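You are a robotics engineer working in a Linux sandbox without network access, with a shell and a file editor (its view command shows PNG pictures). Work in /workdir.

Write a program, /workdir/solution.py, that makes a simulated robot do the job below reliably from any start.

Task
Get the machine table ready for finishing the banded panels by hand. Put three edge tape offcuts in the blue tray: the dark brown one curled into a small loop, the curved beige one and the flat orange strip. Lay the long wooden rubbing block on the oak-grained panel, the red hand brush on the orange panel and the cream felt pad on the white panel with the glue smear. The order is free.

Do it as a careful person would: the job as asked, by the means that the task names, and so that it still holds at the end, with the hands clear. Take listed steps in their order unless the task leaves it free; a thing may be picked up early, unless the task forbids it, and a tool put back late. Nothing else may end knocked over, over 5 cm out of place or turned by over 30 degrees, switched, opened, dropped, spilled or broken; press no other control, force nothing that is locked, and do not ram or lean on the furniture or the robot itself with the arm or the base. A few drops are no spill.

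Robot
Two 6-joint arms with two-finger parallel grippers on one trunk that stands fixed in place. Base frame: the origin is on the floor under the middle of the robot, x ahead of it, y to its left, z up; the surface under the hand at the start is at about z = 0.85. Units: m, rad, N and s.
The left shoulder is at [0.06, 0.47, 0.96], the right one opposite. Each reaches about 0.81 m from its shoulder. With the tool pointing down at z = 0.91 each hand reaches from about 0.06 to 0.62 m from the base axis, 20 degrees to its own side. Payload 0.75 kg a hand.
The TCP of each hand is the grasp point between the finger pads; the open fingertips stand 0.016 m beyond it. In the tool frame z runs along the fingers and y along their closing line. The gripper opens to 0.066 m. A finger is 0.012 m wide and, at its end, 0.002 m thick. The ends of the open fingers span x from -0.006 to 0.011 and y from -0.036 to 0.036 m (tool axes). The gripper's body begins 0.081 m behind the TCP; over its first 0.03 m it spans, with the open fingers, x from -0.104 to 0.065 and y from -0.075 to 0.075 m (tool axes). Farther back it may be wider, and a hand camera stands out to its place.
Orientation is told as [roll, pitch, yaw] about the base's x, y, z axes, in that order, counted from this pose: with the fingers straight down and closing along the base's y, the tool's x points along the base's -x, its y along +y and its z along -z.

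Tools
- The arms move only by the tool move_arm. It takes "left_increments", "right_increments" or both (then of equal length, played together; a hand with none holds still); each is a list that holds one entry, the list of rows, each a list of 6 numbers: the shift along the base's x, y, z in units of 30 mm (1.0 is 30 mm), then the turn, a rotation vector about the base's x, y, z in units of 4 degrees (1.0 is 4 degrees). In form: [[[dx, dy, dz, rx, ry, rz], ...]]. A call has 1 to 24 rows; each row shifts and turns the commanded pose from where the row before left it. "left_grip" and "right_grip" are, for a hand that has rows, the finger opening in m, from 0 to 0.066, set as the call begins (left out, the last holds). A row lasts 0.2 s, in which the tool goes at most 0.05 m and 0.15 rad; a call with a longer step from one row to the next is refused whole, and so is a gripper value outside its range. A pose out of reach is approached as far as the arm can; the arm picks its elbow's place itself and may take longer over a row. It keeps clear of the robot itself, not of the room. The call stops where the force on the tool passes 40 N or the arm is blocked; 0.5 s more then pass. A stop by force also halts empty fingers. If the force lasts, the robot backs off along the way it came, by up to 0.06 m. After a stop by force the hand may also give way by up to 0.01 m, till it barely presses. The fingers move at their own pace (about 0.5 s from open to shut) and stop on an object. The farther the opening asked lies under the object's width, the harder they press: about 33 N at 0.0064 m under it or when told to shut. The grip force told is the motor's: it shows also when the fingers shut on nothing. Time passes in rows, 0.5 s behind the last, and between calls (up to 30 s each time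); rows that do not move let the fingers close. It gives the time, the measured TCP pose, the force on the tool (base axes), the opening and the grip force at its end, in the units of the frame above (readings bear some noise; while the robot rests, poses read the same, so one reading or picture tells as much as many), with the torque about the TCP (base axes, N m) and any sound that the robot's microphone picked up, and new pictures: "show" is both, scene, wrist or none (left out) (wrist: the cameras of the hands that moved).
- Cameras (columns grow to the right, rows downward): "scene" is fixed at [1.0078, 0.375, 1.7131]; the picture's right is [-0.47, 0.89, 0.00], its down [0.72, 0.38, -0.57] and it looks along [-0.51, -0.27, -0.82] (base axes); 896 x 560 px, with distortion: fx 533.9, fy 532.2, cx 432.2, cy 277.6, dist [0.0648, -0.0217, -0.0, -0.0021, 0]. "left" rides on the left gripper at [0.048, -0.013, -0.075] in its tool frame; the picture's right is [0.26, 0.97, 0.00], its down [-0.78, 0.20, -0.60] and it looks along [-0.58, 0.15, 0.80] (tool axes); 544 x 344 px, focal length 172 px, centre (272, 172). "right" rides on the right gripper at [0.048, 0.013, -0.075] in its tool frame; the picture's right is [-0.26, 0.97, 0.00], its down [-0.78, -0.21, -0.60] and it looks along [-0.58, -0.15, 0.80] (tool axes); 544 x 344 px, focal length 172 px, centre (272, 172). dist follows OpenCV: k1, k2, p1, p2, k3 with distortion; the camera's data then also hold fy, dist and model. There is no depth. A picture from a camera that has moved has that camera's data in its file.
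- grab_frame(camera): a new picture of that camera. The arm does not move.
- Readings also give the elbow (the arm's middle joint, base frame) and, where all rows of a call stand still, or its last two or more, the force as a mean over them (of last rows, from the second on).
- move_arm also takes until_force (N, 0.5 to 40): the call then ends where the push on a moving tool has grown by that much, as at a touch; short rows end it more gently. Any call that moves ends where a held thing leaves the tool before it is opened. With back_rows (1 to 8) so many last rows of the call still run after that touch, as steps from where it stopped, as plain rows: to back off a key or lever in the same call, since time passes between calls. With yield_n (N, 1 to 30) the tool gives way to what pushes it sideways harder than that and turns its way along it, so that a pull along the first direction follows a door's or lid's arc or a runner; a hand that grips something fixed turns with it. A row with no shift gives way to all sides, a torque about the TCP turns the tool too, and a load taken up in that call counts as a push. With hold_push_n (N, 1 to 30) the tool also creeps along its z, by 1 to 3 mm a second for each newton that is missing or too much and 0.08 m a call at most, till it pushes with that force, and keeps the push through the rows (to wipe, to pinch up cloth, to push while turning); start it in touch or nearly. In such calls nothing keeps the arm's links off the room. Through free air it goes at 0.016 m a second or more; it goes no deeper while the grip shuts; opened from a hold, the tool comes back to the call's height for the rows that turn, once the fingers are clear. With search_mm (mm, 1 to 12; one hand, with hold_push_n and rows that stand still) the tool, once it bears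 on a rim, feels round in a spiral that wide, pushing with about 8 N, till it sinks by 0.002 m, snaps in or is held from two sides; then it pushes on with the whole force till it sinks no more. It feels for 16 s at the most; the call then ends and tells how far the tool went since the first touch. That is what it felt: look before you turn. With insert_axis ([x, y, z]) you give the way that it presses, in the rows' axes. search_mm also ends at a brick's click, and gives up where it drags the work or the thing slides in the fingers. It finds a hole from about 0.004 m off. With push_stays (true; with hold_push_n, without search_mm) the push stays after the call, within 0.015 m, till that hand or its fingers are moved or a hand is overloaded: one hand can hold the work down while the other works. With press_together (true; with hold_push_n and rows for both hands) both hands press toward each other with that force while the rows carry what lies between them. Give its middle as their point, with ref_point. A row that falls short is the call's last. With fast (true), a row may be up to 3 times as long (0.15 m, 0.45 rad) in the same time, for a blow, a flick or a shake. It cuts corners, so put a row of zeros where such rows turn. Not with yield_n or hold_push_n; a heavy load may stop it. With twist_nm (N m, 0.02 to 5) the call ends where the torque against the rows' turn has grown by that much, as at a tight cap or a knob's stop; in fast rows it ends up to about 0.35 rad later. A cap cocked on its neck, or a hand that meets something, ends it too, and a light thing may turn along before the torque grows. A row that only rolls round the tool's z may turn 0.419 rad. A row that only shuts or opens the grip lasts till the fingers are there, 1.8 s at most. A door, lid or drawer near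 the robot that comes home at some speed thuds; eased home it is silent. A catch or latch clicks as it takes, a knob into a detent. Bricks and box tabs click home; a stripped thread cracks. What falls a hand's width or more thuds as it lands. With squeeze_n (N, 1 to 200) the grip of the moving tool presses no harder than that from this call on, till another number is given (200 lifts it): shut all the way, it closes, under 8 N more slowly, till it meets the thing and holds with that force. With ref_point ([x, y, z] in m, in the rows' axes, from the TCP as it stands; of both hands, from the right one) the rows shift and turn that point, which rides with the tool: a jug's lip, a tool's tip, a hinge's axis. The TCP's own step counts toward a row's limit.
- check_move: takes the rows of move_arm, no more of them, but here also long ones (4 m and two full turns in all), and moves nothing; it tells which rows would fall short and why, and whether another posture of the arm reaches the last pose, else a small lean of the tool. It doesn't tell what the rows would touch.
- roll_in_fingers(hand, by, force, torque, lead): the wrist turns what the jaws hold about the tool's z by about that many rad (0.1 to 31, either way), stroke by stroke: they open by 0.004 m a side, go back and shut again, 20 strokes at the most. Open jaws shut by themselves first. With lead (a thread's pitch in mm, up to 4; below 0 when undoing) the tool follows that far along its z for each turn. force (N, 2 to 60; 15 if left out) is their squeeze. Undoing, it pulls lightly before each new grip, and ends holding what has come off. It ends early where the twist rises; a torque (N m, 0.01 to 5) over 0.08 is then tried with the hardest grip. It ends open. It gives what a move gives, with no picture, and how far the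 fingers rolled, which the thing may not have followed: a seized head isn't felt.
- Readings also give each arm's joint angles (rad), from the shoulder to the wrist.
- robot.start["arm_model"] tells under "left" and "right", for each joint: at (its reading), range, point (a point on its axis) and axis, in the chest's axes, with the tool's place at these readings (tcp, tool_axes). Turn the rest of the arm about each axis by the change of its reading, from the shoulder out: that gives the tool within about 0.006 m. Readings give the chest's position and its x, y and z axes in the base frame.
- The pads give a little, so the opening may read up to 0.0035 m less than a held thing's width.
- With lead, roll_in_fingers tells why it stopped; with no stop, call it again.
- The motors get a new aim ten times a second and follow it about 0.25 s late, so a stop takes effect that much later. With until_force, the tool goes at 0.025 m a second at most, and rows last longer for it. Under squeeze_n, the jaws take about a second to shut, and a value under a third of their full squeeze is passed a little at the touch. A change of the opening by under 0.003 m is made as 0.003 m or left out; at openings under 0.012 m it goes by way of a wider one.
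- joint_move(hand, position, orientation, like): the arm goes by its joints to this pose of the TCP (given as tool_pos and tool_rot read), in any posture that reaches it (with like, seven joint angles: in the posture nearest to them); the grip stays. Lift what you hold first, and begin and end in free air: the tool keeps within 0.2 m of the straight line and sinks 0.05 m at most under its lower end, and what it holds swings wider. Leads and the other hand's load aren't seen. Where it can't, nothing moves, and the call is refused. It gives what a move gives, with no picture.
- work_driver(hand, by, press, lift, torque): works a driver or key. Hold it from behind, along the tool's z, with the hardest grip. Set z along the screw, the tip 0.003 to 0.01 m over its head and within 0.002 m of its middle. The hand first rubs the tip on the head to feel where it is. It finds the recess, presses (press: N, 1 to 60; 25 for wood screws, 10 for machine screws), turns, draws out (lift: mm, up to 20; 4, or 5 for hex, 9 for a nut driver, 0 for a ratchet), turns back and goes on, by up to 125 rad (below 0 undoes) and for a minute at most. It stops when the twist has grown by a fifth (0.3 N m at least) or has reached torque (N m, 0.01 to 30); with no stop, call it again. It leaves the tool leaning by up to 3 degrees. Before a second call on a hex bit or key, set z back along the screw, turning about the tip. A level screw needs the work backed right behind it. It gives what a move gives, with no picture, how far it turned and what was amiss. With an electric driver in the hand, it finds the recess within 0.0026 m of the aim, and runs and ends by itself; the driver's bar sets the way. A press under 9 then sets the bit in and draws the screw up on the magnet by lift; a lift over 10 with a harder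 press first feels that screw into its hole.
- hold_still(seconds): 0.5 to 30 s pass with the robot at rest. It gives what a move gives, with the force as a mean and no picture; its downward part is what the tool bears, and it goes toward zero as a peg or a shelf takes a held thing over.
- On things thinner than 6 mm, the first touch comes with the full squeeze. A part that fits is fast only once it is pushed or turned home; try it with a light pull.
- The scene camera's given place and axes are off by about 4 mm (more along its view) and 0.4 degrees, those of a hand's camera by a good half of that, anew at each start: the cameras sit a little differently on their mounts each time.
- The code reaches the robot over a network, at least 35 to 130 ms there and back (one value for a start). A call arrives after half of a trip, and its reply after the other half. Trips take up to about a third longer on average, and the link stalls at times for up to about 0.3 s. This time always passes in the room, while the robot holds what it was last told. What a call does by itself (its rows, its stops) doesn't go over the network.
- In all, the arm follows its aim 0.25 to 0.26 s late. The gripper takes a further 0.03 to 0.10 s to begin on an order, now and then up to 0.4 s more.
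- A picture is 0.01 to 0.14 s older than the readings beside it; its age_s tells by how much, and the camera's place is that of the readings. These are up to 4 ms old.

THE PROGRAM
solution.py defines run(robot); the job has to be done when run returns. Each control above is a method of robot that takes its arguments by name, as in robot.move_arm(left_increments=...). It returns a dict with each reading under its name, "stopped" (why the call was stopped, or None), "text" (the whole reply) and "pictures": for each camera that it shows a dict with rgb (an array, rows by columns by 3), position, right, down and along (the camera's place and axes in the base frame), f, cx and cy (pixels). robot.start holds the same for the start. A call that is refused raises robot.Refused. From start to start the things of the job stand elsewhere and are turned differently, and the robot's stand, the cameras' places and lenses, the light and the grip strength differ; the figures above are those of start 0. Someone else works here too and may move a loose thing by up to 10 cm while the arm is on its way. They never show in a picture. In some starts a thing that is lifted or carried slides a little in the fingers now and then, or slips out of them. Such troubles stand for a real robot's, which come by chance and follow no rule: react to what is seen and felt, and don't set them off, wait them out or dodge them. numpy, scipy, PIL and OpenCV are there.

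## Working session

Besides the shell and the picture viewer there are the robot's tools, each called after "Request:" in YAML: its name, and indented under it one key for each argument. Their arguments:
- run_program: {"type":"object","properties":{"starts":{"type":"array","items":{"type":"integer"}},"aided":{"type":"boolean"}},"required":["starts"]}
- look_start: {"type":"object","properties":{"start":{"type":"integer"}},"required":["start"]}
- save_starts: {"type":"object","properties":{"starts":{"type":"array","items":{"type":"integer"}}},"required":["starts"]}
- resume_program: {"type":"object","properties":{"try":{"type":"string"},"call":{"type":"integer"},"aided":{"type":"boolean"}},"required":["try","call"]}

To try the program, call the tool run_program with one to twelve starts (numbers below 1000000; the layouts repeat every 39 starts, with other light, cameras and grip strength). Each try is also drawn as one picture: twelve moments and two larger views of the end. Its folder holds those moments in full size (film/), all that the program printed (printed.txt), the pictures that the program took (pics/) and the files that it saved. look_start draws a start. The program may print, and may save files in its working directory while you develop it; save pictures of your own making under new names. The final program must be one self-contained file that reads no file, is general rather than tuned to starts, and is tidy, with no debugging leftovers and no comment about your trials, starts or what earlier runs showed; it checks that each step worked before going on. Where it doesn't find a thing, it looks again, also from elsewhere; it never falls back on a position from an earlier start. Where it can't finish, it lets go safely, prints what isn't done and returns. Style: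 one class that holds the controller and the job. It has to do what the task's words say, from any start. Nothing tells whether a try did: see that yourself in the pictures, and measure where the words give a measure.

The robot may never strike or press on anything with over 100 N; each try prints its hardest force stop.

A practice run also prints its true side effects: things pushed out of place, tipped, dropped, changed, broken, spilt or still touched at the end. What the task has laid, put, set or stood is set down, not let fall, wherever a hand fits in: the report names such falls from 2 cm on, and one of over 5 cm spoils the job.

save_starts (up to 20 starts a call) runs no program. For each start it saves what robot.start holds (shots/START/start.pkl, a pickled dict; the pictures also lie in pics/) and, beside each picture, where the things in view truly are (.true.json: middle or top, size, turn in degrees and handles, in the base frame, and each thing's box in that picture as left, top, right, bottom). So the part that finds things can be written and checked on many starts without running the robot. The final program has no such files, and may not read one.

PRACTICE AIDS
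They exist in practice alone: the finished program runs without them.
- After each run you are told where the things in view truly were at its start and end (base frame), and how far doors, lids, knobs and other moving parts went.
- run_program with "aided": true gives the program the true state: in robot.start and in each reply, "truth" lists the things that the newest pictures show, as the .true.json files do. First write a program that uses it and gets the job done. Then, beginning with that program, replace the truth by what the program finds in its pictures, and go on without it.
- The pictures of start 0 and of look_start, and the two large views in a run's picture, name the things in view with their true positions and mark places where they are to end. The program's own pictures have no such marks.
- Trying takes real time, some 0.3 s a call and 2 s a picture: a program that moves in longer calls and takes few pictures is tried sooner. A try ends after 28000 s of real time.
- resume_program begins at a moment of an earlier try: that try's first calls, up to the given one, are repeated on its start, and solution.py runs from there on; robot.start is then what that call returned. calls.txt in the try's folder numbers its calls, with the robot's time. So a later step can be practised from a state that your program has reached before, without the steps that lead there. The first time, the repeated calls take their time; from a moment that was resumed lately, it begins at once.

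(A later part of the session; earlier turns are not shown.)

```bash
cd /workdir; cat src/p1.py src/p2.py
```

```text
"""Put three edge tape offcuts in the tray and lay block, brush and pad on their panels.

Things are found by fitting their known shapes to the colour edges in the pictures. The same fit
tells where a hand's camera, and so the hand, truly is among them, which the joints do not.
"""
from copy import copy
from types import SimpleNamespace

import cv2
import numpy as np
from scipy.spatial import ConvexHull
from scipy.spatial.transform import Rotation

TABLE = 0.85
UP = np.array([0.0, 0.0, 1.0])
DEG = np.pi / 180
GOALS = {'brush': 'orange panel', 'block': 'oak panel', 'pad': 'white panel',
         'strip': 'tray', 'curve': 'tray', 'loop': 'tray'}
SUPPORTS = {'tray': 0.005, 'orange panel': 0.018, 'oak panel': 0.018, 'white panel': 0.018}  # floor heights


# ---------------------------------------------------------------- poses (4 x 4)

def pose(rotation=np.eye(3), position=(0, 0, 0)):
    out = np.eye(4)
    out[:3, :3], out[:3, 3] = rotation, position
    return out


def turn(vector):
    return Rotation.from_rotvec(vector).as_matrix()


def flat(x, y, yaw, z=0.0):
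    """A level pose, or one for each entry where arrays are given."""
    x, y, yaw, z = np.broadcast_arrays(x, y, yaw, z)
    out = np.tile(np.eye(4), x.shape + (1, 1))
    out[..., 0, 0] = out[..., 1, 1] = np.cos(yaw)
    out[..., 1, 0], out[..., 0, 1] = np.sin(yaw), -np.sin(yaw)
    out[..., :3, 3] = np.stack([x, y, z], axis=-1)
    return out


def raised(frames, height):
    return flat(0, 0, 0, height) @ frames


def apply(frames, points):
    return points @ np.swapaxes(frames[..., :3, :3], -1, -2) + frames[..., None, :3, 3]


def nudged(frames, step):
    """The frames shifted by step[:3] and turned about their own origins by step[3:]."""
    out = pose(turn(step[3:])) @ frames
    out[..., :3, 3] = frames[..., :3, 3] + step[:3]
    return out


def between(start, end):
    """The step that nudges start into end."""
    spin = Rotation.from_matrix(end[:3, :3] @ start[:3, :3].T).as_rotvec()
    return np.r_[end[:3, 3] - start[:3, 3], spin]


def yaw_of(frames):
    return np.arctan2(frames[..., 1, 0], frames[..., 0, 0])


def unit(vectors):
    return vectors / (np.linalg.norm(vectors, axis=-1, keepdims=True) + 1e-12)


def ramp(values, low, high):
    return np.clip((values - low) / (high - low), 0, 1)


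def line(start, end, stride=0.02, spin=0.08):
    """Poses along the straight way to the end."""
    step = between(start, end)
    count = int(max(np.linalg.norm(step[:3]) / stride, np.linalg.norm(step[3:]) / spin)) + 1
    return [nudged(start, step * (k + 1) / count) for k in range(count)]


def near_to(first, second, shift, spin):
    step = between(first, second)
    return np.linalg.norm(step[:3]) < shift and np.linalg.norm(step[3:]) < spin


def combinations(*ranges):
    return np.stack(np.meshgrid(*ranges, indexing='ij'), axis=-1).reshape(-1, len(ranges))


# ---------------------------------------------------------------- shapes, made of convex parts

def rounded(length, width, radius, steps):
    """The outline of a rectangle with round corners."""
    points = []
    for k, signs in enumerate(((1, 1), (-1, 1), (-1, -1), (1, -1))):
        angles = (k + np.linspace(0, 1, steps)) * np.pi / 2
        middle = np.array([length / 2 - radius, width / 2 - radius]) * signs
        points.extend(middle + radius * np.c_[np.cos(angles), np.sin(angles)])
    return np.array(points)


def at_height(outline, z):
    return np.concatenate([outline, np.zeros_like(outline[..., :1]) + z], axis=-1)


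def prism(outline, bottom, top):
    return np.vstack([at_height(outline, bottom), at_height(outline, top)])


def slab(length, width, bottom, top, bevel=0.0):
    return np.vstack([prism(rounded(length - 2 * bevel, width - 2 * bevel, 0, 1), bottom, top),
                      prism(rounded(length, width, bevel, 2), bottom + bevel, top - bevel)])


def wall(line, height, thickness):
    """A thin upright wall along a line, one part for each of its stretches."""
    side = unit(np.gradient(line, axis=0)) @ np.array([[0, 1], [-1, 0]]) * thickness / 2
    return [prism(np.vstack([(line + side)[k:k + 2], (line - side)[k:k + 2]]), 0, height)
            for k in range(len(line) - 1)]


def bar(*sections):
    """A bar along x through bevelled sections (x, width, bottom, top, bevel)."""
    return np.array([(x, y, z + (bottom + top) / 2) for x, width, bottom, top, bevel in sections
                     for y, z in rounded(width, top - bottom, bevel, 2)])


def underside(solids, spacing):
    """Points along the lower edges of the solids."""
    points = []
    for solid in solids:
        ring = at_height(solid[ConvexHull(solid[:, :2]).vertices, :2], solid[:, 2].min())
        for start, end in zip(ring, np.roll(ring, -1, axis=0)):
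            points.extend(np.linspace(start, end, int(np.linalg.norm(end - start) / spacing) + 2))
    return np.array(points)[np.unique(np.round(np.array(points) / 0.003), axis=0, return_index=True)[1]]


def shape(colour, parts, plain=(), period=np.pi, swing=0.15, shut=0.0, soft=False, **grip):
    """A shape whose parts show the colour, while its plain parts only take up room.

    swing: how freely a fit may pitch it between the fingers. shut: the opening to shut to. soft: whether
    it squashes. grip: holds (rows of x, y, yaw, cost), the fingertips' height there, the width
    between the fingers, and the openings to come with, widest first.
    """
    solids = list(parts) + list(plain)
    faces = [np.unique(ConvexHull(part).equations.round(6), axis=0) for part in solids]
    planes = np.array([np.resize(face, (max(map(len, faces)), 4)) for face in faces])
    size = np.ptp(np.vstack(solids), axis=0)
    lower = underside(solids, size[0] / 20)
    return SimpleNamespace(colour=colour, parts=list(parts), solids=solids, planes=planes, period=period,
                           size=size, underside=lower, foot=lower[lower[:, 2] < 0.002],
                           swing=swing, shut=shut, soft=soft, **grip)


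def holds_along(places, middle=0.0, cost=15.0):
    return np.array([(x, 0, 0, cost * abs(x - middle)) for x in places])


def curled_tape(colour, line, height, period, holds):
    """Tape standing on its edge, held by its wall at the line's points named in holds, each at a cost."""
    heading = np.gradient(line, axis=0)
    rows = [(*line[k], np.arctan2(heading[k, 1], heading[k, 0]), cost) for k, cost in holds.items()]
    return shape(colour, wall(line, height, 0.001), period=period, swing=0.02, holds=np.array(rows), tips=0.005,
                 width=0.001, openings=(0.022, 0.013))


def toppled(form, side, **grip):
    """The shape lying on one of its long sides."""
    rolled = pose(turn([side * np.pi / 2, 0, 0]))
    rolled[1, 3] = -apply(rolled, form.solids[0])[:, 1].mean()
    rolled[2, 3] = -apply(rolled, np.vstack(form.solids))[:, 2].min()
    solids = [apply(rolled, solid) for solid in form.solids]
    return shape(form.colour, solids[:len(form.parts)], solids[len(form.parts):], form.period, form.swing, **grip)


def make_shapes():
    """For each thing, the ways in which it can lie; the usual one comes first."""
    rim = rounded(0.167, 0.117, 0.009, 3)
    lap, bow = np.linspace(0, 2 * np.pi, 21), np.linspace(-0.833, 0.833, 11)
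    handle = bar((-0.138, 0.0174, 0.0574, 0.075, 0.004), (0, 0.0214, 0.047, 0.068, 0.005))
    back = bar((-0.0195, 0.0334, 0.045, 0.0595, 0.003), (0.107, 0.0334, 0.045, 0.0595, 0.003),
               (0.1405, 0.026, 0.046, 0.059, 0.003))
    bristles = bar((-0.012, 0.032, 0, 0.045, 0.001), (0.135, 0.032, 0, 0.045, 0.001))
    brush = shape('red', [handle, back], [bristles], 2 * np.pi, tips=0.042, width=0.033, openings=(0.06, 0.048),
                  holds=holds_along([-0.003, 0.01, 0.025, 0.04, 0.055, 0.07, 0.085], 0.025))
    pad = shape('cream', [slab(0.0845, 0.0545, 0, 0.025, 0.003)], holds=holds_along([-0.015, 0, 0.015]),
                tips=0.006, width=0.0545, openings=(0.066,), soft=True)
    curve = curled_tape('beige', np.c_[0.075 * np.sin(bow), 0.075 * np.cos(bow) - 0.0628], 0.022, 2 * np.pi,
                        {2: 0.6, 3: 0.3, 4: 0.1, 5: 0, 6: 0.1, 7: 0.3, 8: 0.6})
    by_edges = {'width': 0.022, 'openings': (0.04, 0.034), 'shut': 0.0195}
    return {
        'tray': [shape('blue', wall(np.vstack([rim, rim[:1]]), 0.045, 0.002) + [prism(rim, 0, 0.004)])],
        'orange panel': [shape('warm', [slab(0.3, 0.17, 0, 0.018)])],
        'oak panel': [shape('wood', [slab(0.26, 0.14, 0, 0.018)])],
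        'white panel': [shape('white', [slab(0.28, 0.16, 0.0175, 0.018)], [slab(0.279, 0.159, 0, 0.0175)])],
        'brush': [brush] + [toppled(brush, side, holds=holds_along([-0.032, -0.045]), tips=0.005, width=0.021,
                                    openings=(0.05, 0.036)) for side in (-1, 1)],
        'block': [shape('wood', [slab(0.17, 0.0315, 0, 0.032, 0.001)], holds=holds_along(np.arange(-3, 4) * 0.015),
                        tips=0.008, width=0.0315, openings=(0.058, 0.044))],
        'pad': [pad, toppled(pad, 1, holds=pad.holds, tips=0.025, width=0.025, openings=(0.05, 0.038), soft=True)],
        'strip': [shape('orange', [slab(0.07, 0.022, 0, 0.001)], holds=holds_along([-0.027, 0.027], cost=0),
                        tips=-0.006, **by_edges)],
        'loop': [curled_tape('brown', np.c_[0.0445 * np.cos(lap), 0.0247 * np.sin(lap)], 0.018, np.pi,
                             {k + half: abs(k - 5) / 4 for half in (0, 10) for k in range(3, 8)})],
        'curve': [curve, toppled(curve, 1, holds=holds_along([-0.012, 0, 0.012]), tips=0.014, **by_edges),
                  toppled(curve, -1, holds=holds_along([-0.038, 0.038], cost=0), tips=0.003, **by_edges)],
    }


def finger_shape(side):
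    """One finger, in the tool's axes with the gripper shut."""
    tip = at_height(rounded(0.0098, 0.0018, 0, 1) + (0.0033, 0.0009), 0.016)
    root = at_height(np.array([(0.02, 0.024), (-0.016, 0.024), (-0.02, 0.0045), (0.02, 0)]), -0.04)
    waist = 0.65 * tip + 0.35 * root
    knuckle = np.array([(x, y, z) for y in (0, 0.03) for x, z in (
        (-0.019, -0.04), (0.023, -0.038), (0.032, -0.048), (0.032, -0.072), (-0.021, -0.058), (-0.012, -0.072))])
    parts = [(part + (0, 0.0003, 0)) * (1, side, 1) for part in (np.vstack([tip, waist]), np.vstack([waist, root]), knuckle)]
    return shape('black', parts[:1], parts[1:])


SHAPES = make_shapes()
FINGERS = {side: finger_shape(side) for side in (-1, 1)}


def level_play(shift, spin):
    return np.diag([shift, shift, 0, 0, 0, spin])


def body(name, form, frame):
    """A shape at a pose, which a fit may move by about its play.

    The fit tells what share of its outline is seen, how long that is in the picture, and how well it matches.
    """
    return SimpleNamespace(name=name, shape=form, pose=frame, play=np.zeros((6, 6)), share=0.0, extent=0.0, match=0.0)


def pierced(thing, eye, points, reach, solids=slice(None), margin=0.0):
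    """Which sight lines from the eye pass through the thing, up to reach times the way to the points."""
    inverse = np.linalg.inv(thing.pose)
    start, rays = inverse[:3] @ np.r_[eye, 1], (points - eye) @ inverse[:3, :3].T
    planes = thing.shape.planes[solids]
    room = margin - planes[..., :3] @ start - planes[..., 3]
    rate = (rays @ planes[..., :3].reshape(-1, 3).T).reshape(len(rays), *room.shape)
    crossing = room / np.where(abs(rate) < 1e-12, 1e-12, rate)
    enter = np.where(rate <= -1e-12, crossing, 0).max(axis=2)
    leave = np.where(rate > -1e-12, crossing, reach).min(axis=2)
    return (np.maximum(enter, 0) < np.minimum(leave, reach)).any(axis=1)


def inset(support, points):
    """How far the points lie inside the support's outline."""
    local = apply(np.linalg.inv(support.pose), points)
    return (support.shape.size[:2] / 2 - abs(local[..., :2])).min(axis=-1)


def is_on(support, thing):
    """Whether the thing is wholly within the tray, or has its middle well on the panel."""
    if support.name == 'tray':
        return inset(support, apply(thing.pose, thing.shape.foot)).min() > -0.004
    return inset(support, thing.pose[None, :3, 3])[0] > 0.01


def floor_height(things, points):
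    """The height of the table, panel or tray floor under each point."""
    heights = np.full(points.shape[:-1], TABLE)
    for thing in things:
        if thing.name in SUPPORTS:
            heights[inset(thing, points) > 0] = TABLE + SUPPORTS[thing.name]
    return heights


# ---------------------------------------------------------------- pictures

def project(view, points):
    return to_pixels(view, (points - view.pose[:3, 3]) @ view.pose[:3, :3])


def to_pixels(view, local):
    depth = local[..., 2:]
    return np.where(depth > 0.01, local[..., :2] / np.maximum(depth, 0.01) * view.focal + view.centre, -1e4)


def sample(image, pixels, outside=0.0):
    """The image's values at pixels, an array of any shape that ends in 2."""
    listed = pixels.reshape(-1, 2)
    padded = np.zeros((len(listed) // 1024 + 1, 1024, 2), np.float32)
    padded.reshape(-1, 2)[:len(listed)] = listed
    values = cv2.remap(image, padded, None, cv2.INTER_LINEAR, borderValue=outside)
    return values.reshape(-1, *image.shape[2:])[:len(listed)].reshape(pixels.shape[:-1] + image.shape[2:])


def silhouettes(view, things):
    """A mask of the pixels that the things cover."""
    mask = np.zeros(view.clear.shape, np.uint8)
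    for thing in things:
        for solid in thing.shape.solids:
            local = apply(np.linalg.inv(view.pose) @ thing.pose, solid)
            if local[:, 2].max() > 0.011:
                local[:, 2] = np.maximum(local[:, 2], 0.011)
                cv2.fillConvexPoly(mask, cv2.convexHull(to_pixels(view, local).round().astype(np.int32)), 1)
    return mask


def camera_pose(picture):
    axes = np.array([picture[key] for key in ('right', 'down', 'along')]).T
    return pose(Rotation.from_matrix(axes).as_matrix(), picture['position'])


def make_view(picture, frame, things=(), table=None):
    """A pinhole view from that pose, with one map for each colour, judged against the table's colour."""
    rgb = np.asarray(picture['rgb'], np.float32)
    focal = np.array([picture['f'], picture.get('fy', picture['f'])])
    centre = np.array([picture['cx'], picture['cy']]) - 0.5
    clear = np.ones(rgb.shape[:2], np.float32)
    if picture.get('dist') is not None:
        lens = np.array([[focal[0], 0, centre[0]], [0, focal[1], centre[1]], [0, 0, 1]])
        rgb, clear = (cv2.undistort(image, lens, np.asarray(picture['dist'], float)) for image in (rgb, clear))
    view = SimpleNamespace(rgb=rgb, focal=focal, centre=centre, pose=frame,
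                           clear=cv2.erode(clear, np.ones((3, 3)), borderValue=0))
    logs = np.log(cv2.GaussianBlur(rgb, (0, 0), 0.7) + 6)
    tint = np.dstack([logs[..., 0] - logs[..., 1], logs[..., 1] - logs[..., 2], logs.mean(axis=2)])
    view.table = table_tint(view, tint, things, table)
    view.tint = tint - view.table
    view.colours = colour_maps(view.tint)
    view.colours['cream'] = np.maximum(view.colours['cream'], 0.7 * ramp(rgb.min(axis=2), 240, 250))  # burnt out
    panel = silhouettes(view, [thing for thing in things if thing.name == 'white panel']) > 0
    if panel.any():  # there, only what is yellower than the panel counts as cream
        yellow = view.tint[panel, 1]
        view.colours['cream'][panel] *= ramp(yellow - np.percentile(yellow, 35), 0.01, 0.03)
    return view


def table_tint(view, tint, things, earlier):
    """The table's red, yellow and light: it is the bluest of the wide, pale surfaces."""
    pixels = project(view, at_height(combinations(np.arange(0.24, 0.9, 0.005), np.arange(-0.4, 0.6, 0.005)), TABLE))
    tints = sample(tint, pixels)[sample(silhouettes(view, things), pixels) == 0]
    tints = tints[(abs(tints[:, :2]).max(axis=1) < 0.2) & (tints[:, 2] > 4.3)]
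    if len(tints) < 50:
        return np.float32([0.03, -0.04, 5.1]) if earlier is None else earlier
    return np.median(tints[abs(tints[:, 1] - np.percentile(tints[:, 1], 25)) < 0.025], axis=0)


def colour_maps(tint):
    red, yellow, light = tint[..., 0], tint[..., 1], tint[..., 2]
    hue, strength = np.arctan2(yellow, red) / DEG, np.hypot(red, yellow)

    def hued(low, high, weakest):
        return ramp(hue, low - 5, low + 5) * ramp(hue, high + 5, high - 5) * ramp(strength / weakest, 0.6, 1.4)

    blue = ramp(-red - 0.5 * yellow, 0.07, 0.17)
    pale = ramp(strength, 0.24, 0.17) * ramp(light, -1.5, -1.2) * ramp(yellow - abs(red), -0.01, 0.02)
    hairline = ramp(red - cv2.GaussianBlur(red, (0, 0), 3), 0.005, 0.015) * ramp(red, 0.012, 0.03)
    brown = np.maximum(ramp(red, 0.04, 0.09), hairline) * ramp(light, -0.2, -0.45) * ramp(yellow - red, 0.11, 0.06)
    glare = ramp(light, -0.35, -0.05)  # it pales what is glossy
    return {
        'red': hued(-15, 18, 0.3 - 0.17 * glare),
        'orange': hued(24, 53, 0.22 - 0.13 * glare) * ramp(light, -1.4, -1.0),
        'warm': hued(24, 76, 0.2),
        'wood': hued(53, 76, 0.16),
        'beige': hued(42, 80, 0.08),
        'blue': blue,
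        'brown': np.maximum(brown, 0.6 * ramp(light, -0.8, -1.2) * (1 - blue)) * ramp(strength, 0.45, 0.35),
        'black': ramp(light, -0.45, -0.75) * ramp(strength, 0.2, 0.12),
        'cream': pale * ramp(yellow, 0.04, 0.07),
        'white': pale * ramp(yellow, 0.015, 0.04) * ramp(light, -0.25, 0.0),
    }


def edge_contrast(thing, inner, outer, tint_change):
    """How clearly a colour ends or changes its shade, which is all there is to see on a ground of like colour."""
    change = np.linalg.norm(tint_change * np.float32([2, 2, 0.4]), axis=-1)
    worth = 0.7 if thing.pose[2, 3] > TABLE + 0.003 else 0.45
    return np.maximum(inner - outer, worth * inner * ramp(change, 0.04, 0.1))


# ---------------------------------------------------------------- fitting shapes to pictures

def contour(view, thing, blockers=(), spacing=0.005):
    """Points on the thing's outline that the camera sees, with their outward normals."""
    eye = view.pose[:3, 3]
    forward = unit(unit(thing.pose[:3, 3] - eye) - 3 * UP)
    across = unit(np.cross(forward, [1.0, 0.0, 0.0]))
    axes = np.array([across, np.cross(forward, across), forward]).T
    starts, ends, middles = [], [], []
    for part in thing.shape.parts:
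        corners = apply(thing.pose, part) - eye
        local = corners @ axes
        order = cv2.convexHull(np.float32(local[:, :2] / np.maximum(local[:, 2:], 0.005)), returnPoints=False)[:, 0]
        starts.append(corners[order])
        ends.append(corners[np.roll(order, -1)])
        middles.append(np.tile(corners.mean(axis=0), (len(order), 1)))
    starts, ends, middles = np.vstack(starts), np.vstack(ends), np.vstack(middles)
    normals = unit(np.cross(starts, ends))
    depth = -np.sum(normals * middles, axis=1)
    counts = np.round(np.linalg.norm(ends - starts, axis=1) / spacing + 0.2).astype(int)
    edge = np.repeat(np.arange(len(counts)), counts)
    share = (np.arange(len(edge)) - (np.cumsum(counts) - counts)[edge] + 0.5) / counts[edge]
    points, outward = eye + starts[edge] + share[:, None] * (ends - starts)[edge], (normals * np.sign(depth)[:, None])[edge]
    outer = ~pierced(thing, eye, points + 0.0012 * outward, 10.0, slice(len(thing.shape.parts)))
    if thing.shape.colour == 'white':  # a lit side looks like the top, so the edge between them is unsure
        gaps = 7 * np.linalg.norm(points - eye, axis=1, keepdims=True) / view.focal[0]
        outer &= ~pierced(thing, eye, points + gaps * outward, 10.0)
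    shown = outer.copy()
    if blockers:
        shown &= sample(view.clear, project(view, points)) > 0.99
        for blocker in blockers:
            if blocker.name != thing.name and shown.any():
                shown[shown] = ~pierced(blocker, eye, points[shown], 0.97, margin=0.001)
    depth = abs(depth)[edge][shown]
    scale = view.focal[0] / np.linalg.norm(points[shown] - eye, axis=1)  # pixels per metre
    return SimpleNamespace(points=points[shown], outward=outward[shown], depth=depth, scale=scale,
                           grain=np.maximum(0.001 * scale, 1), weight=0.1 + ramp(depth * scale, 1, 2.5),
                           share=shown.sum() / max(outer.sum(), 1))


def flanks(rim, gap):
    """Points about gap inside and outside the contour."""
    return (rim.points - np.minimum(gap, rim.depth)[:, None] * rim.outward,
            rim.points + np.reshape(gap, (-1, 1)) * rim.outward)


def find_edges(view, thing, rim, span):
    """For each contour point: its pixel, its normal, how far along that the colour ends, and how clearly.

    Distances are counted in grains: a pixel or, from close by, a millimetre.
    """
    pixels = project(view, rim.points)
    along = unit(project(view, rim.points + 1e-4 * np.cross(rim.outward, unit(rim.points - view.pose[:3, 3]))) - pixels)
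    normals = along[:, ::-1] * [1, -1]
    normals *= np.sign(np.sum(normals * (project(view, rim.points + 1e-4 * rim.outward) - pixels), axis=1))[:, None]
    steps = np.arange(-span - 3, span + 3.1, 0.5)
    across = pixels[:, None] + steps[:, None] * (rim.grain[:, None] * normals)[:, None]
    like, tint, rgb, clear = (sample(image, across) for image in
                              (view.colours[thing.shape.colour], view.tint, view.rgb, view.clear))
    at = np.arange(6, len(steps) - 6)
    contrast = edge_contrast(thing, np.max([like[:, at - k] for k in (2, 3, 4)], axis=0),
                             (like[:, at + 2] + like[:, at + 4]) / 2,
                             np.mean([tint[:, at - k] - tint[:, at + k] for k in (2, 4, 6)], axis=0))
    contrast *= np.minimum(clear[:, at - 5], clear[:, at + 5]) > 0.99
    slope = np.linalg.norm(rgb[:, at + 1] - rgb[:, at - 1], axis=2)
    merit = contrast * np.sqrt(np.minimum(slope, 40) + 2) * np.exp(-0.5 * (steps[at] / span) ** 2)
    rows, best = np.arange(len(pixels))[:, None], merit.argmax(axis=1)[:, None]
    near = np.clip(best + np.arange(-3, 4), 0, len(at) - 1)
    weight = np.maximum(slope[rows, near] - 0.6 * slope[rows, near].max(axis=1, keepdims=True), 1e-6)
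    shift = (weight * steps[at][near]).sum(axis=1) / weight.sum(axis=1)
    return pixels, normals / rim.grain[:, None], shift, contrast[rows, best][:, 0]


def refine(view, things, blockers, camera_play=(0.0, 0.0), spans=(10, 6, 4, 3, 3)):
    """Move the camera and the things, each within its play, until the contours lie on the colour edges."""
    bodies = [view] + things
    first = [item.pose for item in bodies]
    plays = [np.diag(np.repeat(camera_play, 3))] + [thing.play for thing in things]
    moves = np.zeros(6 * len(bodies))
    for span in spans:
        rows, shifts, weights = [np.zeros((0, len(moves)))], [[]], [[]]
        for k, thing in enumerate(things, 1):
            rim = contour(view, thing, things + blockers)
            nearness = np.minimum(rim.scale / 1600, 1)
            thing.share, thing.extent, thing.match = rim.share, nearness.sum(), 0.0
            if len(rim.points) < 4:
                continue
            pixels, normals, shift, contrast = find_edges(view, thing, rim, span)
            hits = ramp(contrast, 0.15, 0.7) * ramp(abs(shift), 2.5, 1.0)
            thing.match = np.average(hits, weights=rim.weight * nearness)
            pull = np.stack([np.sum((project(view, rim.points + 1e-5 * axis) - pixels) * normals, axis=1)
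                             for axis in np.eye(3)], axis=1) / 1e-5
            row = np.zeros((len(pull), len(moves)))
            row[:, :6] = -np.c_[pull, np.cross(rim.points - view.pose[:3, 3], pull)] @ plays[0]
            row[:, 6 * k:6 * k + 6] = np.c_[pull, np.cross(rim.points - thing.pose[:3, 3], pull)] @ plays[k]
            rows.append(row)
            shifts.append(shift)
            weights.append(ramp(contrast, 0.2, 0.7) * nearness)
        rows, shifts, weights = np.vstack(rows), np.concatenate(shifts), np.concatenate(weights)
        step = np.zeros(len(moves))
        for tolerance in (span, span / 2, span / 3, span / 4):
            weighed = rows.T * weights / (1 + ((shifts - rows @ step) / tolerance) ** 2) ** 2
            step = np.linalg.solve(weighed @ rows + np.eye(len(moves)), weighed @ shifts - moves)
        moves += step
        for k, item in enumerate(bodies):
            item.pose = nudged(first[k], plays[k] @ moves[6 * k:6 * k + 6])


def aim_camera(view, things, limit):
    """Turn the camera, by no more than limit, to where the things' contours fit its picture best."""
    angles = np.arange(-limit, limit + DEG / 2, DEG)
    spins = combinations(angles, angles, [-2 * DEG, 0, 2 * DEG])
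    turns = Rotation.from_rotvec(spins).as_matrix()
    score = -20 * np.linalg.norm(spins, axis=1)
    for thing in things:
        rim = contour(view, thing, things, 0.01)
        if len(rim.points) >= 4:
            like = cv2.GaussianBlur(view.colours[thing.shape.colour], (0, 0), 2.5)
            inner, outer = (sample(like, to_pixels(view, (points - view.pose[:3, 3]) @ view.pose[:3, :3] @ turns), np.nan)
                            for points in flanks(rim, 5 / rim.scale))
            score += np.nan_to_num(inner - outer) @ rim.scale / view.focal[0]
    view.pose = view.pose @ pose(turns[score.argmax()])


def locate_camera(view, things, camera_play, limit):
    """Fit camera and things to the picture. A wide search only counts where it does clearly better than a close one."""
    best = None
    for spans in ((6, 4, 3, 3), (14, 10, 6, 4, 3, 3)):
        trial = [copy(item) for item in [view] + things]
        if best and limit:
            aim_camera(trial[0], things, limit)
        refine(trial[0], trial[1:], [], camera_play, spans)
        evidence = sum(thing.extent * ramp(thing.match, 0.45, 0.9) for thing in trial[1:])
        if evidence < 5:
            trial[0].pose = view.pose
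        if not best or evidence > 1.05 * best[0] + 4:
            best = (evidence, trial)
        if all(thing.match > 0.8 or thing.extent < 4 for thing in trial[1:]):
            break
    for item, fitted in zip([view] + things, best[1]):
        vars(item).update(vars(fitted))


def candidates(view, form, like, floor, near):
    """The few level poses at the floor's height where the shape's contour fits the edges of that map best."""
    step, tile, pad = np.clip(form.size[1] / 9, 0.003, 0.01), 40, 60
    xs, ys = (np.arange(low - pad * step, high + (pad + tile) * step, step) for low, high in ((0.2, 0.85), (-0.7, 0.7)))
    ground = sample(cv2.GaussianBlur(like, (0, 0), 0.7), project(view, at_height(combinations(xs, ys), floor)))
    windows = np.lib.stride_tricks.sliding_window_view(ground.reshape(len(xs), len(ys)), (tile, tile))
    eye, found = view.pose[:3, 3], []
    for i, j in combinations(*(np.arange(pad, len(axis) - pad - tile, tile) for axis in (xs, ys))):
        middle = np.array([xs[i + tile // 2], ys[j + tile // 2]])
        if windows[i - 10:i + 11:20, j - 10:j + 11:20].sum() < 10:
            continue
        if near is not None and abs(middle - near[:2, 3]).max() > 0.15 + tile * step / 2:
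            continue
        for yaw in np.linspace(0, form.period, int(form.period * form.size[0] / 3.5 / step), endpoint=False):
            rim = contour(view, body('', form, flat(*middle, yaw, floor)), spacing=min(form.size[0] / 12, 0.02))
            if len(rim.points) < 4:
                continue
            layers = []
            for points in flanks(rim, 1.2 * step):
                shadows = eye + (points - eye) * ((floor - eye[2]) / (points[:, 2:] - eye[2]))
                offsets = np.clip(np.round((shadows[:, :2] - middle) / step), -pad, pad).astype(int)
                layers.append(windows[i + offsets[:, 0], j + offsets[:, 1]])
            score = np.tensordot(rim.weight / rim.weight.sum(), layers[0] * (1 - layers[1]), 1)
            di, dj = np.unravel_index(score.argmax(), score.shape)
            found.append((score.max(), flat(xs[i + di], ys[j + dj], yaw, floor)))
    kept = []
    for score, frame in sorted(found, key=lambda entry: -entry[0])[:80]:
        if score > 0.15 and sum(np.linalg.norm(frame[:2, 3] - other[:2, 3]) < 0.04 for other in kept) < 2:
            kept.append(frame)
    return kept[:8]


def search(view, name, others, near=None, thorough=False):
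    """The best fit of the named thing in the view, anywhere or near a pose; None if there is no fair one.

    A thorough search also tries the supports and the other ways in which the thing can lie.
    """
    supports = [other for other in others if thorough and name in GOALS and other.name in SUPPORTS]
    fits = []
    for support in [None] + supports:
        claimed = silhouettes(view, [other for other in others if other is not support])
        unclaimed = view.clear * (1 - cv2.dilate(claimed, np.ones((3, 3))))
        floor, around = (TABLE + SUPPORTS[support.name], support.pose) if support else (TABLE, near)
        for form in SHAPES[name] if thorough else SHAPES[name][:1]:
            for frame in candidates(view, form, view.colours[form.colour] * unclaimed, floor, around):
                thing = body(name, form, frame)
                thing.play = level_play(0.02, 0.3)
                refine(view, [thing], others, spans=(6, 4, 3, 3))
                lies = name in SUPPORTS or floor_height(others, thing.pose[None, :3, 3]) == floor
                if lies and (near is None or np.linalg.norm(thing.pose[:2, 3] - near[:2, 3]) < 0.16):
                    fits.append(thing)
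    return max((thing for thing in fits if merit_of(thing) > 0.62), key=merit_of, default=None)


def merit_of(thing):
    return thing.match * ramp(thing.share, 0.1, 0.7)
```

```bash
cd /workdir; cat src/p3.py src/p4.py
```

```text
# ---------------------------------------------------------------- the arms

SHOULDERS = {'left': np.array([0.06, 0.47, 0.96]), 'right': np.array([0.06, -0.47, 0.96])}
UPPER_ARM, FOREARM, HAND = 0.3059, 0.2999, 0.1997
LONGEST_SPAN = 0.576  # shoulder to wrist; a straighter arm reads wild forces
STICTION = np.array([0.003, 0.014, 0.007, 0.0025, 0.004, 0.002])  # rad that each joint trails its aim
DOWN = np.diag([-1.0, 1.0, -1.0])
FINGERTIP = np.array([0.0033, 0.0, 0.016])


def joints_for(hand, frames, longest=UPPER_ARM + FOREARM - 0.0005):
    """Waist, shoulder, elbow, forearm roll, wrist bend and wrist roll, and the span from shoulder to wrist.

    Beyond the longest span, the joints are those for the nearest pose of the same height and orientation.
    """
    along, closing = frames[..., :3, 2], frames[..., :3, 1]
    x, y, z = np.moveaxis(frames[..., :3, 3] - HAND * along - SHOULDERS[hand], -1, 0)
    waist, radius = np.arctan2(y, x), np.hypot(x, y)
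    span = np.hypot(radius, z)
    usable = np.clip(span, 0.05, longest)
    radius = np.sqrt(np.maximum(usable ** 2 - z ** 2, 0))
    lean = np.arctan2(radius, z) - np.arccos((UPPER_ARM ** 2 + usable ** 2 - FOREARM ** 2) / (2 * UPPER_ARM * usable))
    bend = np.arccos((usable ** 2 - UPPER_ARM ** 2 - FOREARM ** 2) / (2 * UPPER_ARM * FOREARM))
    level = np.sin(lean + bend)
    forearm = np.stack([level * np.cos(waist), level * np.sin(waist), np.cos(lean + bend)], axis=-1)
    elbow_axis = np.stack([-np.sin(waist), np.cos(waist), 0 * waist], axis=-1)
    wrist_axis = unit(np.cross(forearm, along))

    def angle(start, end, axis):
        return np.arctan2(np.sum(np.cross(start, end) * axis, axis=-1), np.sum(start * end, axis=-1))

    return np.stack([waist, lean, bend, angle(elbow_axis, wrist_axis, forearm), angle(forearm, along, wrist_axis),
                     angle(wrist_axis, closing, along)], axis=-1), span


def frame_for(hand, joints):
    frame = pose(position=SHOULDERS[hand])
    for angle, axis, length in zip(joints, (2, 1, 1, 2, 1, 2), (0, UPPER_ARM, FOREARM, 0, HAND, 0)):
        frame = frame @ pose(turn(angle * np.eye(3)[axis])) @ pose(position=length * UP)
    return frame


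def posture_cost(hand, frames, spare=0.013):
    """How awkward the tool poses, and those a little above them, are for the arm; infinite if out of reach.

    Some reach is kept spare for the gap between the true pose and the read one.
    """
    joints, span = joints_for(hand, raised(frames, 0.04))
    elbow, forearm, wrist, roll = np.moveaxis(joints, -1, 0)[2:]
    limits = np.array([ramp(span + spare, 0.53, 0.591), ramp(elbow, 2.3, 2.6), ramp(abs(forearm), 0.3, 1.5),
                       ramp(wrist, 2.0, 2.13), ramp(wrist, 0.5, 0.25), ramp(abs(roll), 2.3, 2.9)])
    return np.where(limits.max(axis=0) < 1, 1.5 * (np.sum(limits ** 2, axis=0) + limits[0] ** 2), np.inf)


def tool_pose(x, y, z, yaw, tilt=0.0):
    """The tool with its fingertips at that point, closing across yaw and leaning toward it by tilt."""
    return flat(x, y, yaw, z + 0.008) @ pose(turn([0, -tilt, 0]) @ DOWN) @ pose(position=0.008 * UP - FINGERTIP)


def finger_points(opening):
    """Points on both fingers, in the tool's axes."""
    tip, root = FINGERS[1].solids[0][:4], FINGERS[1].solids[1][4:]
    tip, root = (np.vstack([ring, (ring + np.roll(ring, 1, axis=0))[1::2] / 2]) for ring in (tip, root))
    knuckle = combinations([-0.021, 0.032], [0, 0.01, 0.02, 0.03], [-0.048, -0.06, -0.072])
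    points = np.vstack([*np.linspace(tip, root, 8), knuckle]) + (0, opening / 2, 0)
    return np.vstack([points, points * (1, -1, 1)])


PALM_POINTS = np.vstack([combinations(np.linspace(-0.104, 0.065, 13), np.linspace(-0.075, 0.075, 11), [-0.081]),
                         combinations([0.04, 0.05, 0.06], np.linspace(-0.03, 0.03, 7), [-0.07]),  # the camera
                         combinations([-0.1, 0, 0.1], [-0.075, 0, 0.075], [-0.13]),
                         combinations([-0.05, 0.05], [-0.05, 0.05], [-HAND])])


def hand_points(opening):
    return np.vstack([finger_points(opening), PALM_POINTS])


# ---------------------------------------------------------------- free space

CELL = 0.003
GRID = combinations(np.arange(0.05, 0.95, CELL), np.arange(-0.75, 0.75, CELL)).reshape(300, 500, 2)


def cells(points):
    index = np.round((points[..., :2] - GRID[0, 0]) / CELL).astype(int)
    return np.clip(index[..., 0], 0, GRID.shape[0] - 1), np.clip(index[..., 1], 0, GRID.shape[1] - 1)


def height_map(things, clutter):
    heights = clutter.copy()
    for thing in things:
        for solid in thing.shape.solids:
            corners = apply(thing.pose, solid)
            mask = np.zeros(heights.shape, np.uint8)
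            cv2.fillConvexPoly(mask, cv2.convexHull(np.int32(cells(corners)[::-1]).T.copy()), 1)
            heights = np.maximum(heights, mask * np.float32(corners[:, 2].max()))
    return heights


def distance_field(heights, floor):
    """A function that tells how far points are from whatever rises above the floor."""
    levels = np.arange(floor + 0.004, TABLE + 0.25, CELL)
    field = [np.full(heights.shape, 1.0, np.float32)]
    for level in levels:
        beside = cv2.distanceTransform(np.uint8(heights < level), cv2.DIST_L2, 5) * CELL - CELL / 2
        field.append(np.minimum(beside, field[-1] + CELL))
    field = np.array(field[1:])
    return lambda points: field[(np.clip((points[..., 2] - levels[0]) / CELL, 0, len(levels) - 1).astype(int),) + cells(points)]


def crowding(distances, wanted):
    """The cost of the least of each row of distances being under the wanted one."""
    least = distances.min(axis=-1)
    return 3 * ramp(least, wanted, 0) ** 2 + 10 * np.mean(distances <= 0, axis=-1) ** 0.3


def clutter_heights(views, things, edge):
    """How high dark or gaudy things that are no part of the job may stand, as far as no view rules it out."""
    columns = at_height(GRID[::4, ::4], TABLE)
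    points = columns + np.arange(0.0, 0.18, 0.01)[:, None, None, None] * UP
    filled, seen = np.ones(points.shape[:-1], bool), np.zeros(columns.shape[:-1], bool)
    for view in views:
        red, yellow, light = np.moveaxis(view.tint, -1, 0)
        odd = (light - 3 * np.maximum(red, 0) < -0.65) | (np.hypot(red, yellow) > 0.3)
        odd = np.uint8(odd & (cv2.dilate(silhouettes(view, things), np.ones((9, 9))) == 0))
        odd = cv2.morphologyEx(cv2.morphologyEx(odd, cv2.MORPH_OPEN, np.ones((3, 3))), cv2.MORPH_CLOSE, np.ones((25, 25)))
        pixels = project(view, points)
        shown = sample(view.clear, pixels) > 0.99
        filled &= ~shown | (sample(odd, pixels) > 0)
        seen |= shown[0]
    filled[1:] = np.logical_and.accumulate(filled[1:], axis=0)
    tops = 0.01 * filled[1:].sum(axis=0) * (filled[0] & seen & (apply(np.linalg.inv(edge), columns)[..., 0] > 0.03))
    tops = cv2.morphologyEx(np.float32(tops), cv2.MORPH_OPEN, np.ones((2, 2)))
    return TABLE + cv2.resize(cv2.dilate(tops, np.ones((3, 3))), GRID.shape[1::-1], interpolation=cv2.INTER_NEAREST)


def find_edge(view, guess, reach, length, spin):
    """The pose of the table's near edge, sought round a guess, and how clearly it shows.

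    Its x points onto the table and its y runs along the edge.
    """
    red, yellow, light = np.moveaxis(view.tint, -1, 0)
    bare = ramp(np.hypot(red, yellow), 0.06, 0.03) * ramp(light, -0.7, -0.2)
    xs, ys = np.arange(-reach, reach, 0.001), np.linspace(-length, length, 141)
    best = (-np.inf, guess)
    for yaw in np.arange(-spin, spin + 0.001, DEG / 4):
        pixels = project(view, apply(guess @ flat(0, 0, yaw), at_height(combinations(xs, ys), 0)))
        like, shown = (sample(image, pixels).reshape(len(xs), len(ys)) for image in (bare, view.clear))
        shown = (shown[8:] > 0.99) & (shown[:-8] > 0.99)
        rises = sum(like[4 + k:len(xs) - 4 + k] - like[4 - k:len(xs) - 4 - k] for k in range(1, 5)) / 4
        profile = (rises * shown).sum(axis=1) / np.maximum(shown.sum(axis=1), 40) * (1 + 2 * xs[4:-4])
        if profile.max() > best[0]:
            best = (profile.max(), guess @ flat(0, 0, yaw) @ flat(xs[4 + profile.argmax()], 0, 0))
    return best[1], best[0]


# ---------------------------------------------------------------- choosing grips and places

OVERHANG = 0.022  # how far the flat strip is slid out over the table's edge


def wariness(frames, tried):
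    """The cost of the frames being much like those that were tried before."""
    costs = np.zeros(len(frames))
    for other in tried:
        shifts, spins = np.sum((frames - other)[:, :3, 3] ** 2, axis=1), np.sum((frames - other)[:, :3, :3] ** 2, axis=(1, 2))
        costs += 2 * np.exp(-shifts / 0.02 ** 2 - spins / 0.35 ** 2)
    return costs


def grasps(thing, holds, tips, distance, tried):
    """Ways to take the thing, cheapest first; a way's grasp is the tool's pose in the thing's axes."""
    form = thing.shape
    rows = [(hold, flip, tilt) for hold in holds for flip in (0, np.pi) for tilt in np.arange(-25, 51, 5) * DEG]
    local = np.array([tool_pose(x, y, tips, yaw + flip, tilt) for (x, y, yaw, _), flip, tilt in rows])
    costs = np.array([hold[3] + 1.5 * tilt ** 2 for hold, _, tilt in rows])
    palms = apply(local, PALM_POINTS)
    outside = (np.einsum('gnk,pfk->gnpf', palms, form.planes[..., :3]) + form.planes[..., 3]).max(axis=3).min(axis=2)
    costs += crowding(np.minimum(outside, palms[..., 2]), 0.02)
    frames = thing.pose @ local
    costs += wariness(frames, tried) + 0.3 * (1 + frames[:, 0, 0])  # the camera should face the table
    tight = np.array([crowding(distance(apply(frames, hand_points(opening))), 0.012) + 0.3 * k
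                      for k, opening in enumerate(form.openings)])
    costs += tight.min(axis=0)
    ways = [SimpleNamespace(cost=cost, hand=hand, grasp=grasp, opening=form.openings[k]) for hand in SHOULDERS
            for cost, grasp, k in zip(costs + posture_cost(hand, frames), local, tight.argmin(axis=0))]
    return sorted((way for way in ways if np.isfinite(way.cost)), key=lambda way: way.cost)


def spots_on(support, thing, heights, shared):
    """Poses for the thing on the support, with their costs; if shared, it should keep to one side.

    In the tray, a pose may lie a little above the floor so that the hand stays clear of the rim.
    """
    half, floor, walled = support.shape.size[:2] / 2, SUPPORTS[support.name], support.name == 'tray'
    x, y, yaw = combinations(np.linspace(-0.7, 0.7, 19), np.linspace(-0.7, 0.7, 15), np.arange(0, 360, 7.5) * DEG).T
    local = flat(x * half[0], y * half[1], yaw, floor)
    points = apply(local, thing.shape.underside)
    margin = (half - abs(apply(local, thing.shape.foot)[..., :2])).min(axis=(1, 2))
    costs = (0.5 if walled else 3.0) * (x ** 2 + y ** 2) + 8 * ramp(margin, 0.012, -0.04) ** 2
    costs += 3 * ramp((half - abs(points[..., :2])).min(axis=(1, 2)), 0.005, -0.12)
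    if shared:
        costs += 40 * (np.minimum(points[..., 1].max(axis=1), -points[..., 1].min(axis=1)) + 0.03)
    inside = margin > (0.004 if walled else -0.04)
    frames, distance = support.pose @ local[inside], distance_field(heights, TABLE + floor)
    costs = costs[inside] + crowding(distance(apply(frames, thing.shape.underside)), 0.007)
    lifts = (0.003, 0.008, 0.013) if walled else (0.0,)
    return SimpleNamespace(base=support, poses=np.vstack([raised(frames, lift) for lift in lifts]), distance=distance,
                           costs=np.concatenate([costs + 5000 * lift ** 2 for lift in lifts]))


def spots_on_table(edge, goal, thing, heights, cost):
    """Free poses on the table from which to take the thing anew, best with a leaning grip that reaches far."""
    x, y, yaw = combinations(np.arange(0.06, 0.3, 0.02), np.arange(-0.3, 0.4, 0.02), np.arange(0, 360, 15) * DEG).T
    local, distance = flat(x, y, yaw), distance_field(heights, TABLE)
    points, frames = apply(local, thing.shape.underside), edge.pose @ local
    costs = cost + 15 * np.hypot(x - 0.1, frames[:, 1, 3] - goal.pose[1, 3]) + 5 * (points[..., 0].min(axis=1) < 0.01)
    costs += 2 * crowding(distance(apply(edge.pose, points)), 0.02)
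    x, y, yaw, _ = thing.shape.holds[-1]
    tools = frames @ tool_pose(x, y, thing.shape.tips, yaw + np.pi, 50 * DEG)
    costs += np.minimum(posture_cost('left' if goal.pose[1, 3] > 0 else 'right', tools), 5)
    costs += crowding(distance(apply(tools, PALM_POINTS[::4])), 0.04)
    return SimpleNamespace(base=edge, poses=frames, costs=costs, distance=distance)


def best_spot(hand, spots, grasp, opening, start, bound, error=None):
    """The cost and pose of the cheapest spot, if it is under the bound, for a tool that comes from start."""
    tools = spots.poses @ grasp
    turning = abs(joints_for(hand, tools)[0][:, 5] - joints_for(hand, start)[0][5])
    costs = posture_cost(hand, tools) if error is None else posture_cost(hand, nudged(tools, -error), 0)
    costs += spots.costs + 0.15 * turning + 0.2 * (1 + tools[:, 0, 0])
    costs += np.linalg.norm(tools[:, :2, 3] - start[:2, 3], axis=1)
    best, points = (np.inf, None), hand_points(opening)
    for batch in np.array_split(np.argsort(costs), len(costs) // 200 + 1)[:12]:
        if costs[batch[0]] < min(bound, best[0]):
            full = costs[batch] + 1.5 * crowding(spots.distance(apply(tools[batch], points)), 0.012)
            best = min(best, (full.min(), spots.poses[batch[full.argmin()]]), key=lambda spot: spot[0])
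    return best


def plan_carry(thing, ways, choices):
    """The cheapest of the ways to take the thing, counting the best spot among the choices that it allows."""
    best = SimpleNamespace(cost=np.inf)
    for spots in choices:
        for way in ways:
            if way.cost + spots.costs.min() < best.cost:
                cost = way.cost + best_spot(way.hand, spots, way.grasp, thing.shape.openings[-1],
                                            thing.pose @ way.grasp, best.cost - way.cost)[0]
                if cost < best.cost:
                    best = SimpleNamespace(cost=cost, way=way)
    return best


def plan_laying(held, tool, error, choices):
    """The best spot for a held thing: its base, its floor and the thing's pose in the base's axes, pitched if need be."""
    best = SimpleNamespace(cost=np.inf)
    form, grasp = held.thing.shape, np.linalg.inv(held.grip)
    for spots in choices:
        for pitch in np.array([0, 4, -4, 8, -8, 15, -15, 25, -25, 40, -40, 60, -60]) * DEG:
            pitched = pose(turn(pitch * grasp[:3, 1]))
            lowest = apply(pitched, np.vstack(form.solids))[:, 2].min()
            pitched = raised(pitched, -min(lowest, apply(pitched @ grasp, FINGERTIP[None])[0, 2]))
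            extra = 200 * apply(pitched, form.foot)[:, 2].max()
            extra += 5 * crowding(apply(pitched @ grasp, PALM_POINTS)[:, 2], 0.012)
            cost, frame = best_spot(held.hand, spots, pitched @ grasp, form.openings[-1], tool, best.cost - extra, error)
            if cost + extra < best.cost:
                best = SimpleNamespace(cost=cost + extra, base=spots.base, floor=frame[2, 3],
                                       local=np.linalg.inv(spots.base.pose) @ frame @ pitched)
    return best


def plan_slide(strip, edge, heights, tried):
    """A way to take the strip by its trailing half, and the poses to slide it through till it overhangs the edge."""
    distance = distance_field(heights, TABLE)
    best = SimpleNamespace(cost=np.inf)
    exits = np.arange(-0.4, 0.4, 0.015)
    for way in grasps(strip, holds_along([-0.016, 0.016], cost=0), 0.0, distance, tried)[:40]:
        if way.cost > best.cost:
            break
        ends = edge.pose @ flat(0.035 - OVERHANG, exits, 0 if way.grasp[0, 3] > 0 else np.pi)
        points = np.vstack([strip.shape.underside, apply(way.grasp, hand_points(0.03)[::2])])
        spin = between(strip.pose, ends[0])[5]
        rolls = joints_for(way.hand, ends @ way.grasp)[0][:, 5] - joints_for(way.hand, strip.pose @ way.grasp)[0][5]
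        costs = way.cost + posture_cost(way.hand, ends @ way.grasp) + 0.5 * abs(spin) + 9 * (abs(rolls + spin) > np.pi)
        costs += 3 * np.linalg.norm(ends[:, :2, 3] - strip.pose[:2, 3], axis=1)
        costs += crowding(distance(apply(ends, points)), 0.04)
        for k in np.argsort(costs)[:8]:
            for share, aside in combinations([0.25, 0.5, 0.75], [0, -0.03, 0.03, -0.07, 0.07]):
                x, y = strip.pose[:2, 3] + share * (ends[k, :2, 3] - strip.pose[:2, 3]) + (0, aside)
                via = flat(x, y, yaw_of(ends[k]), TABLE)
                path = np.array(line(strip.pose, via, 0.01, 0.15) + line(via, ends[k], 0.01))
                gaps = distance(apply(path, points))
                cost = costs[k] + 5 * abs(aside) + 0.5 * crowding(gaps, 0.02).sum()
                if cost < best.cost:
                    best = SimpleNamespace(cost=cost, way=way, stops=[via, ends[k]])
    return best
```

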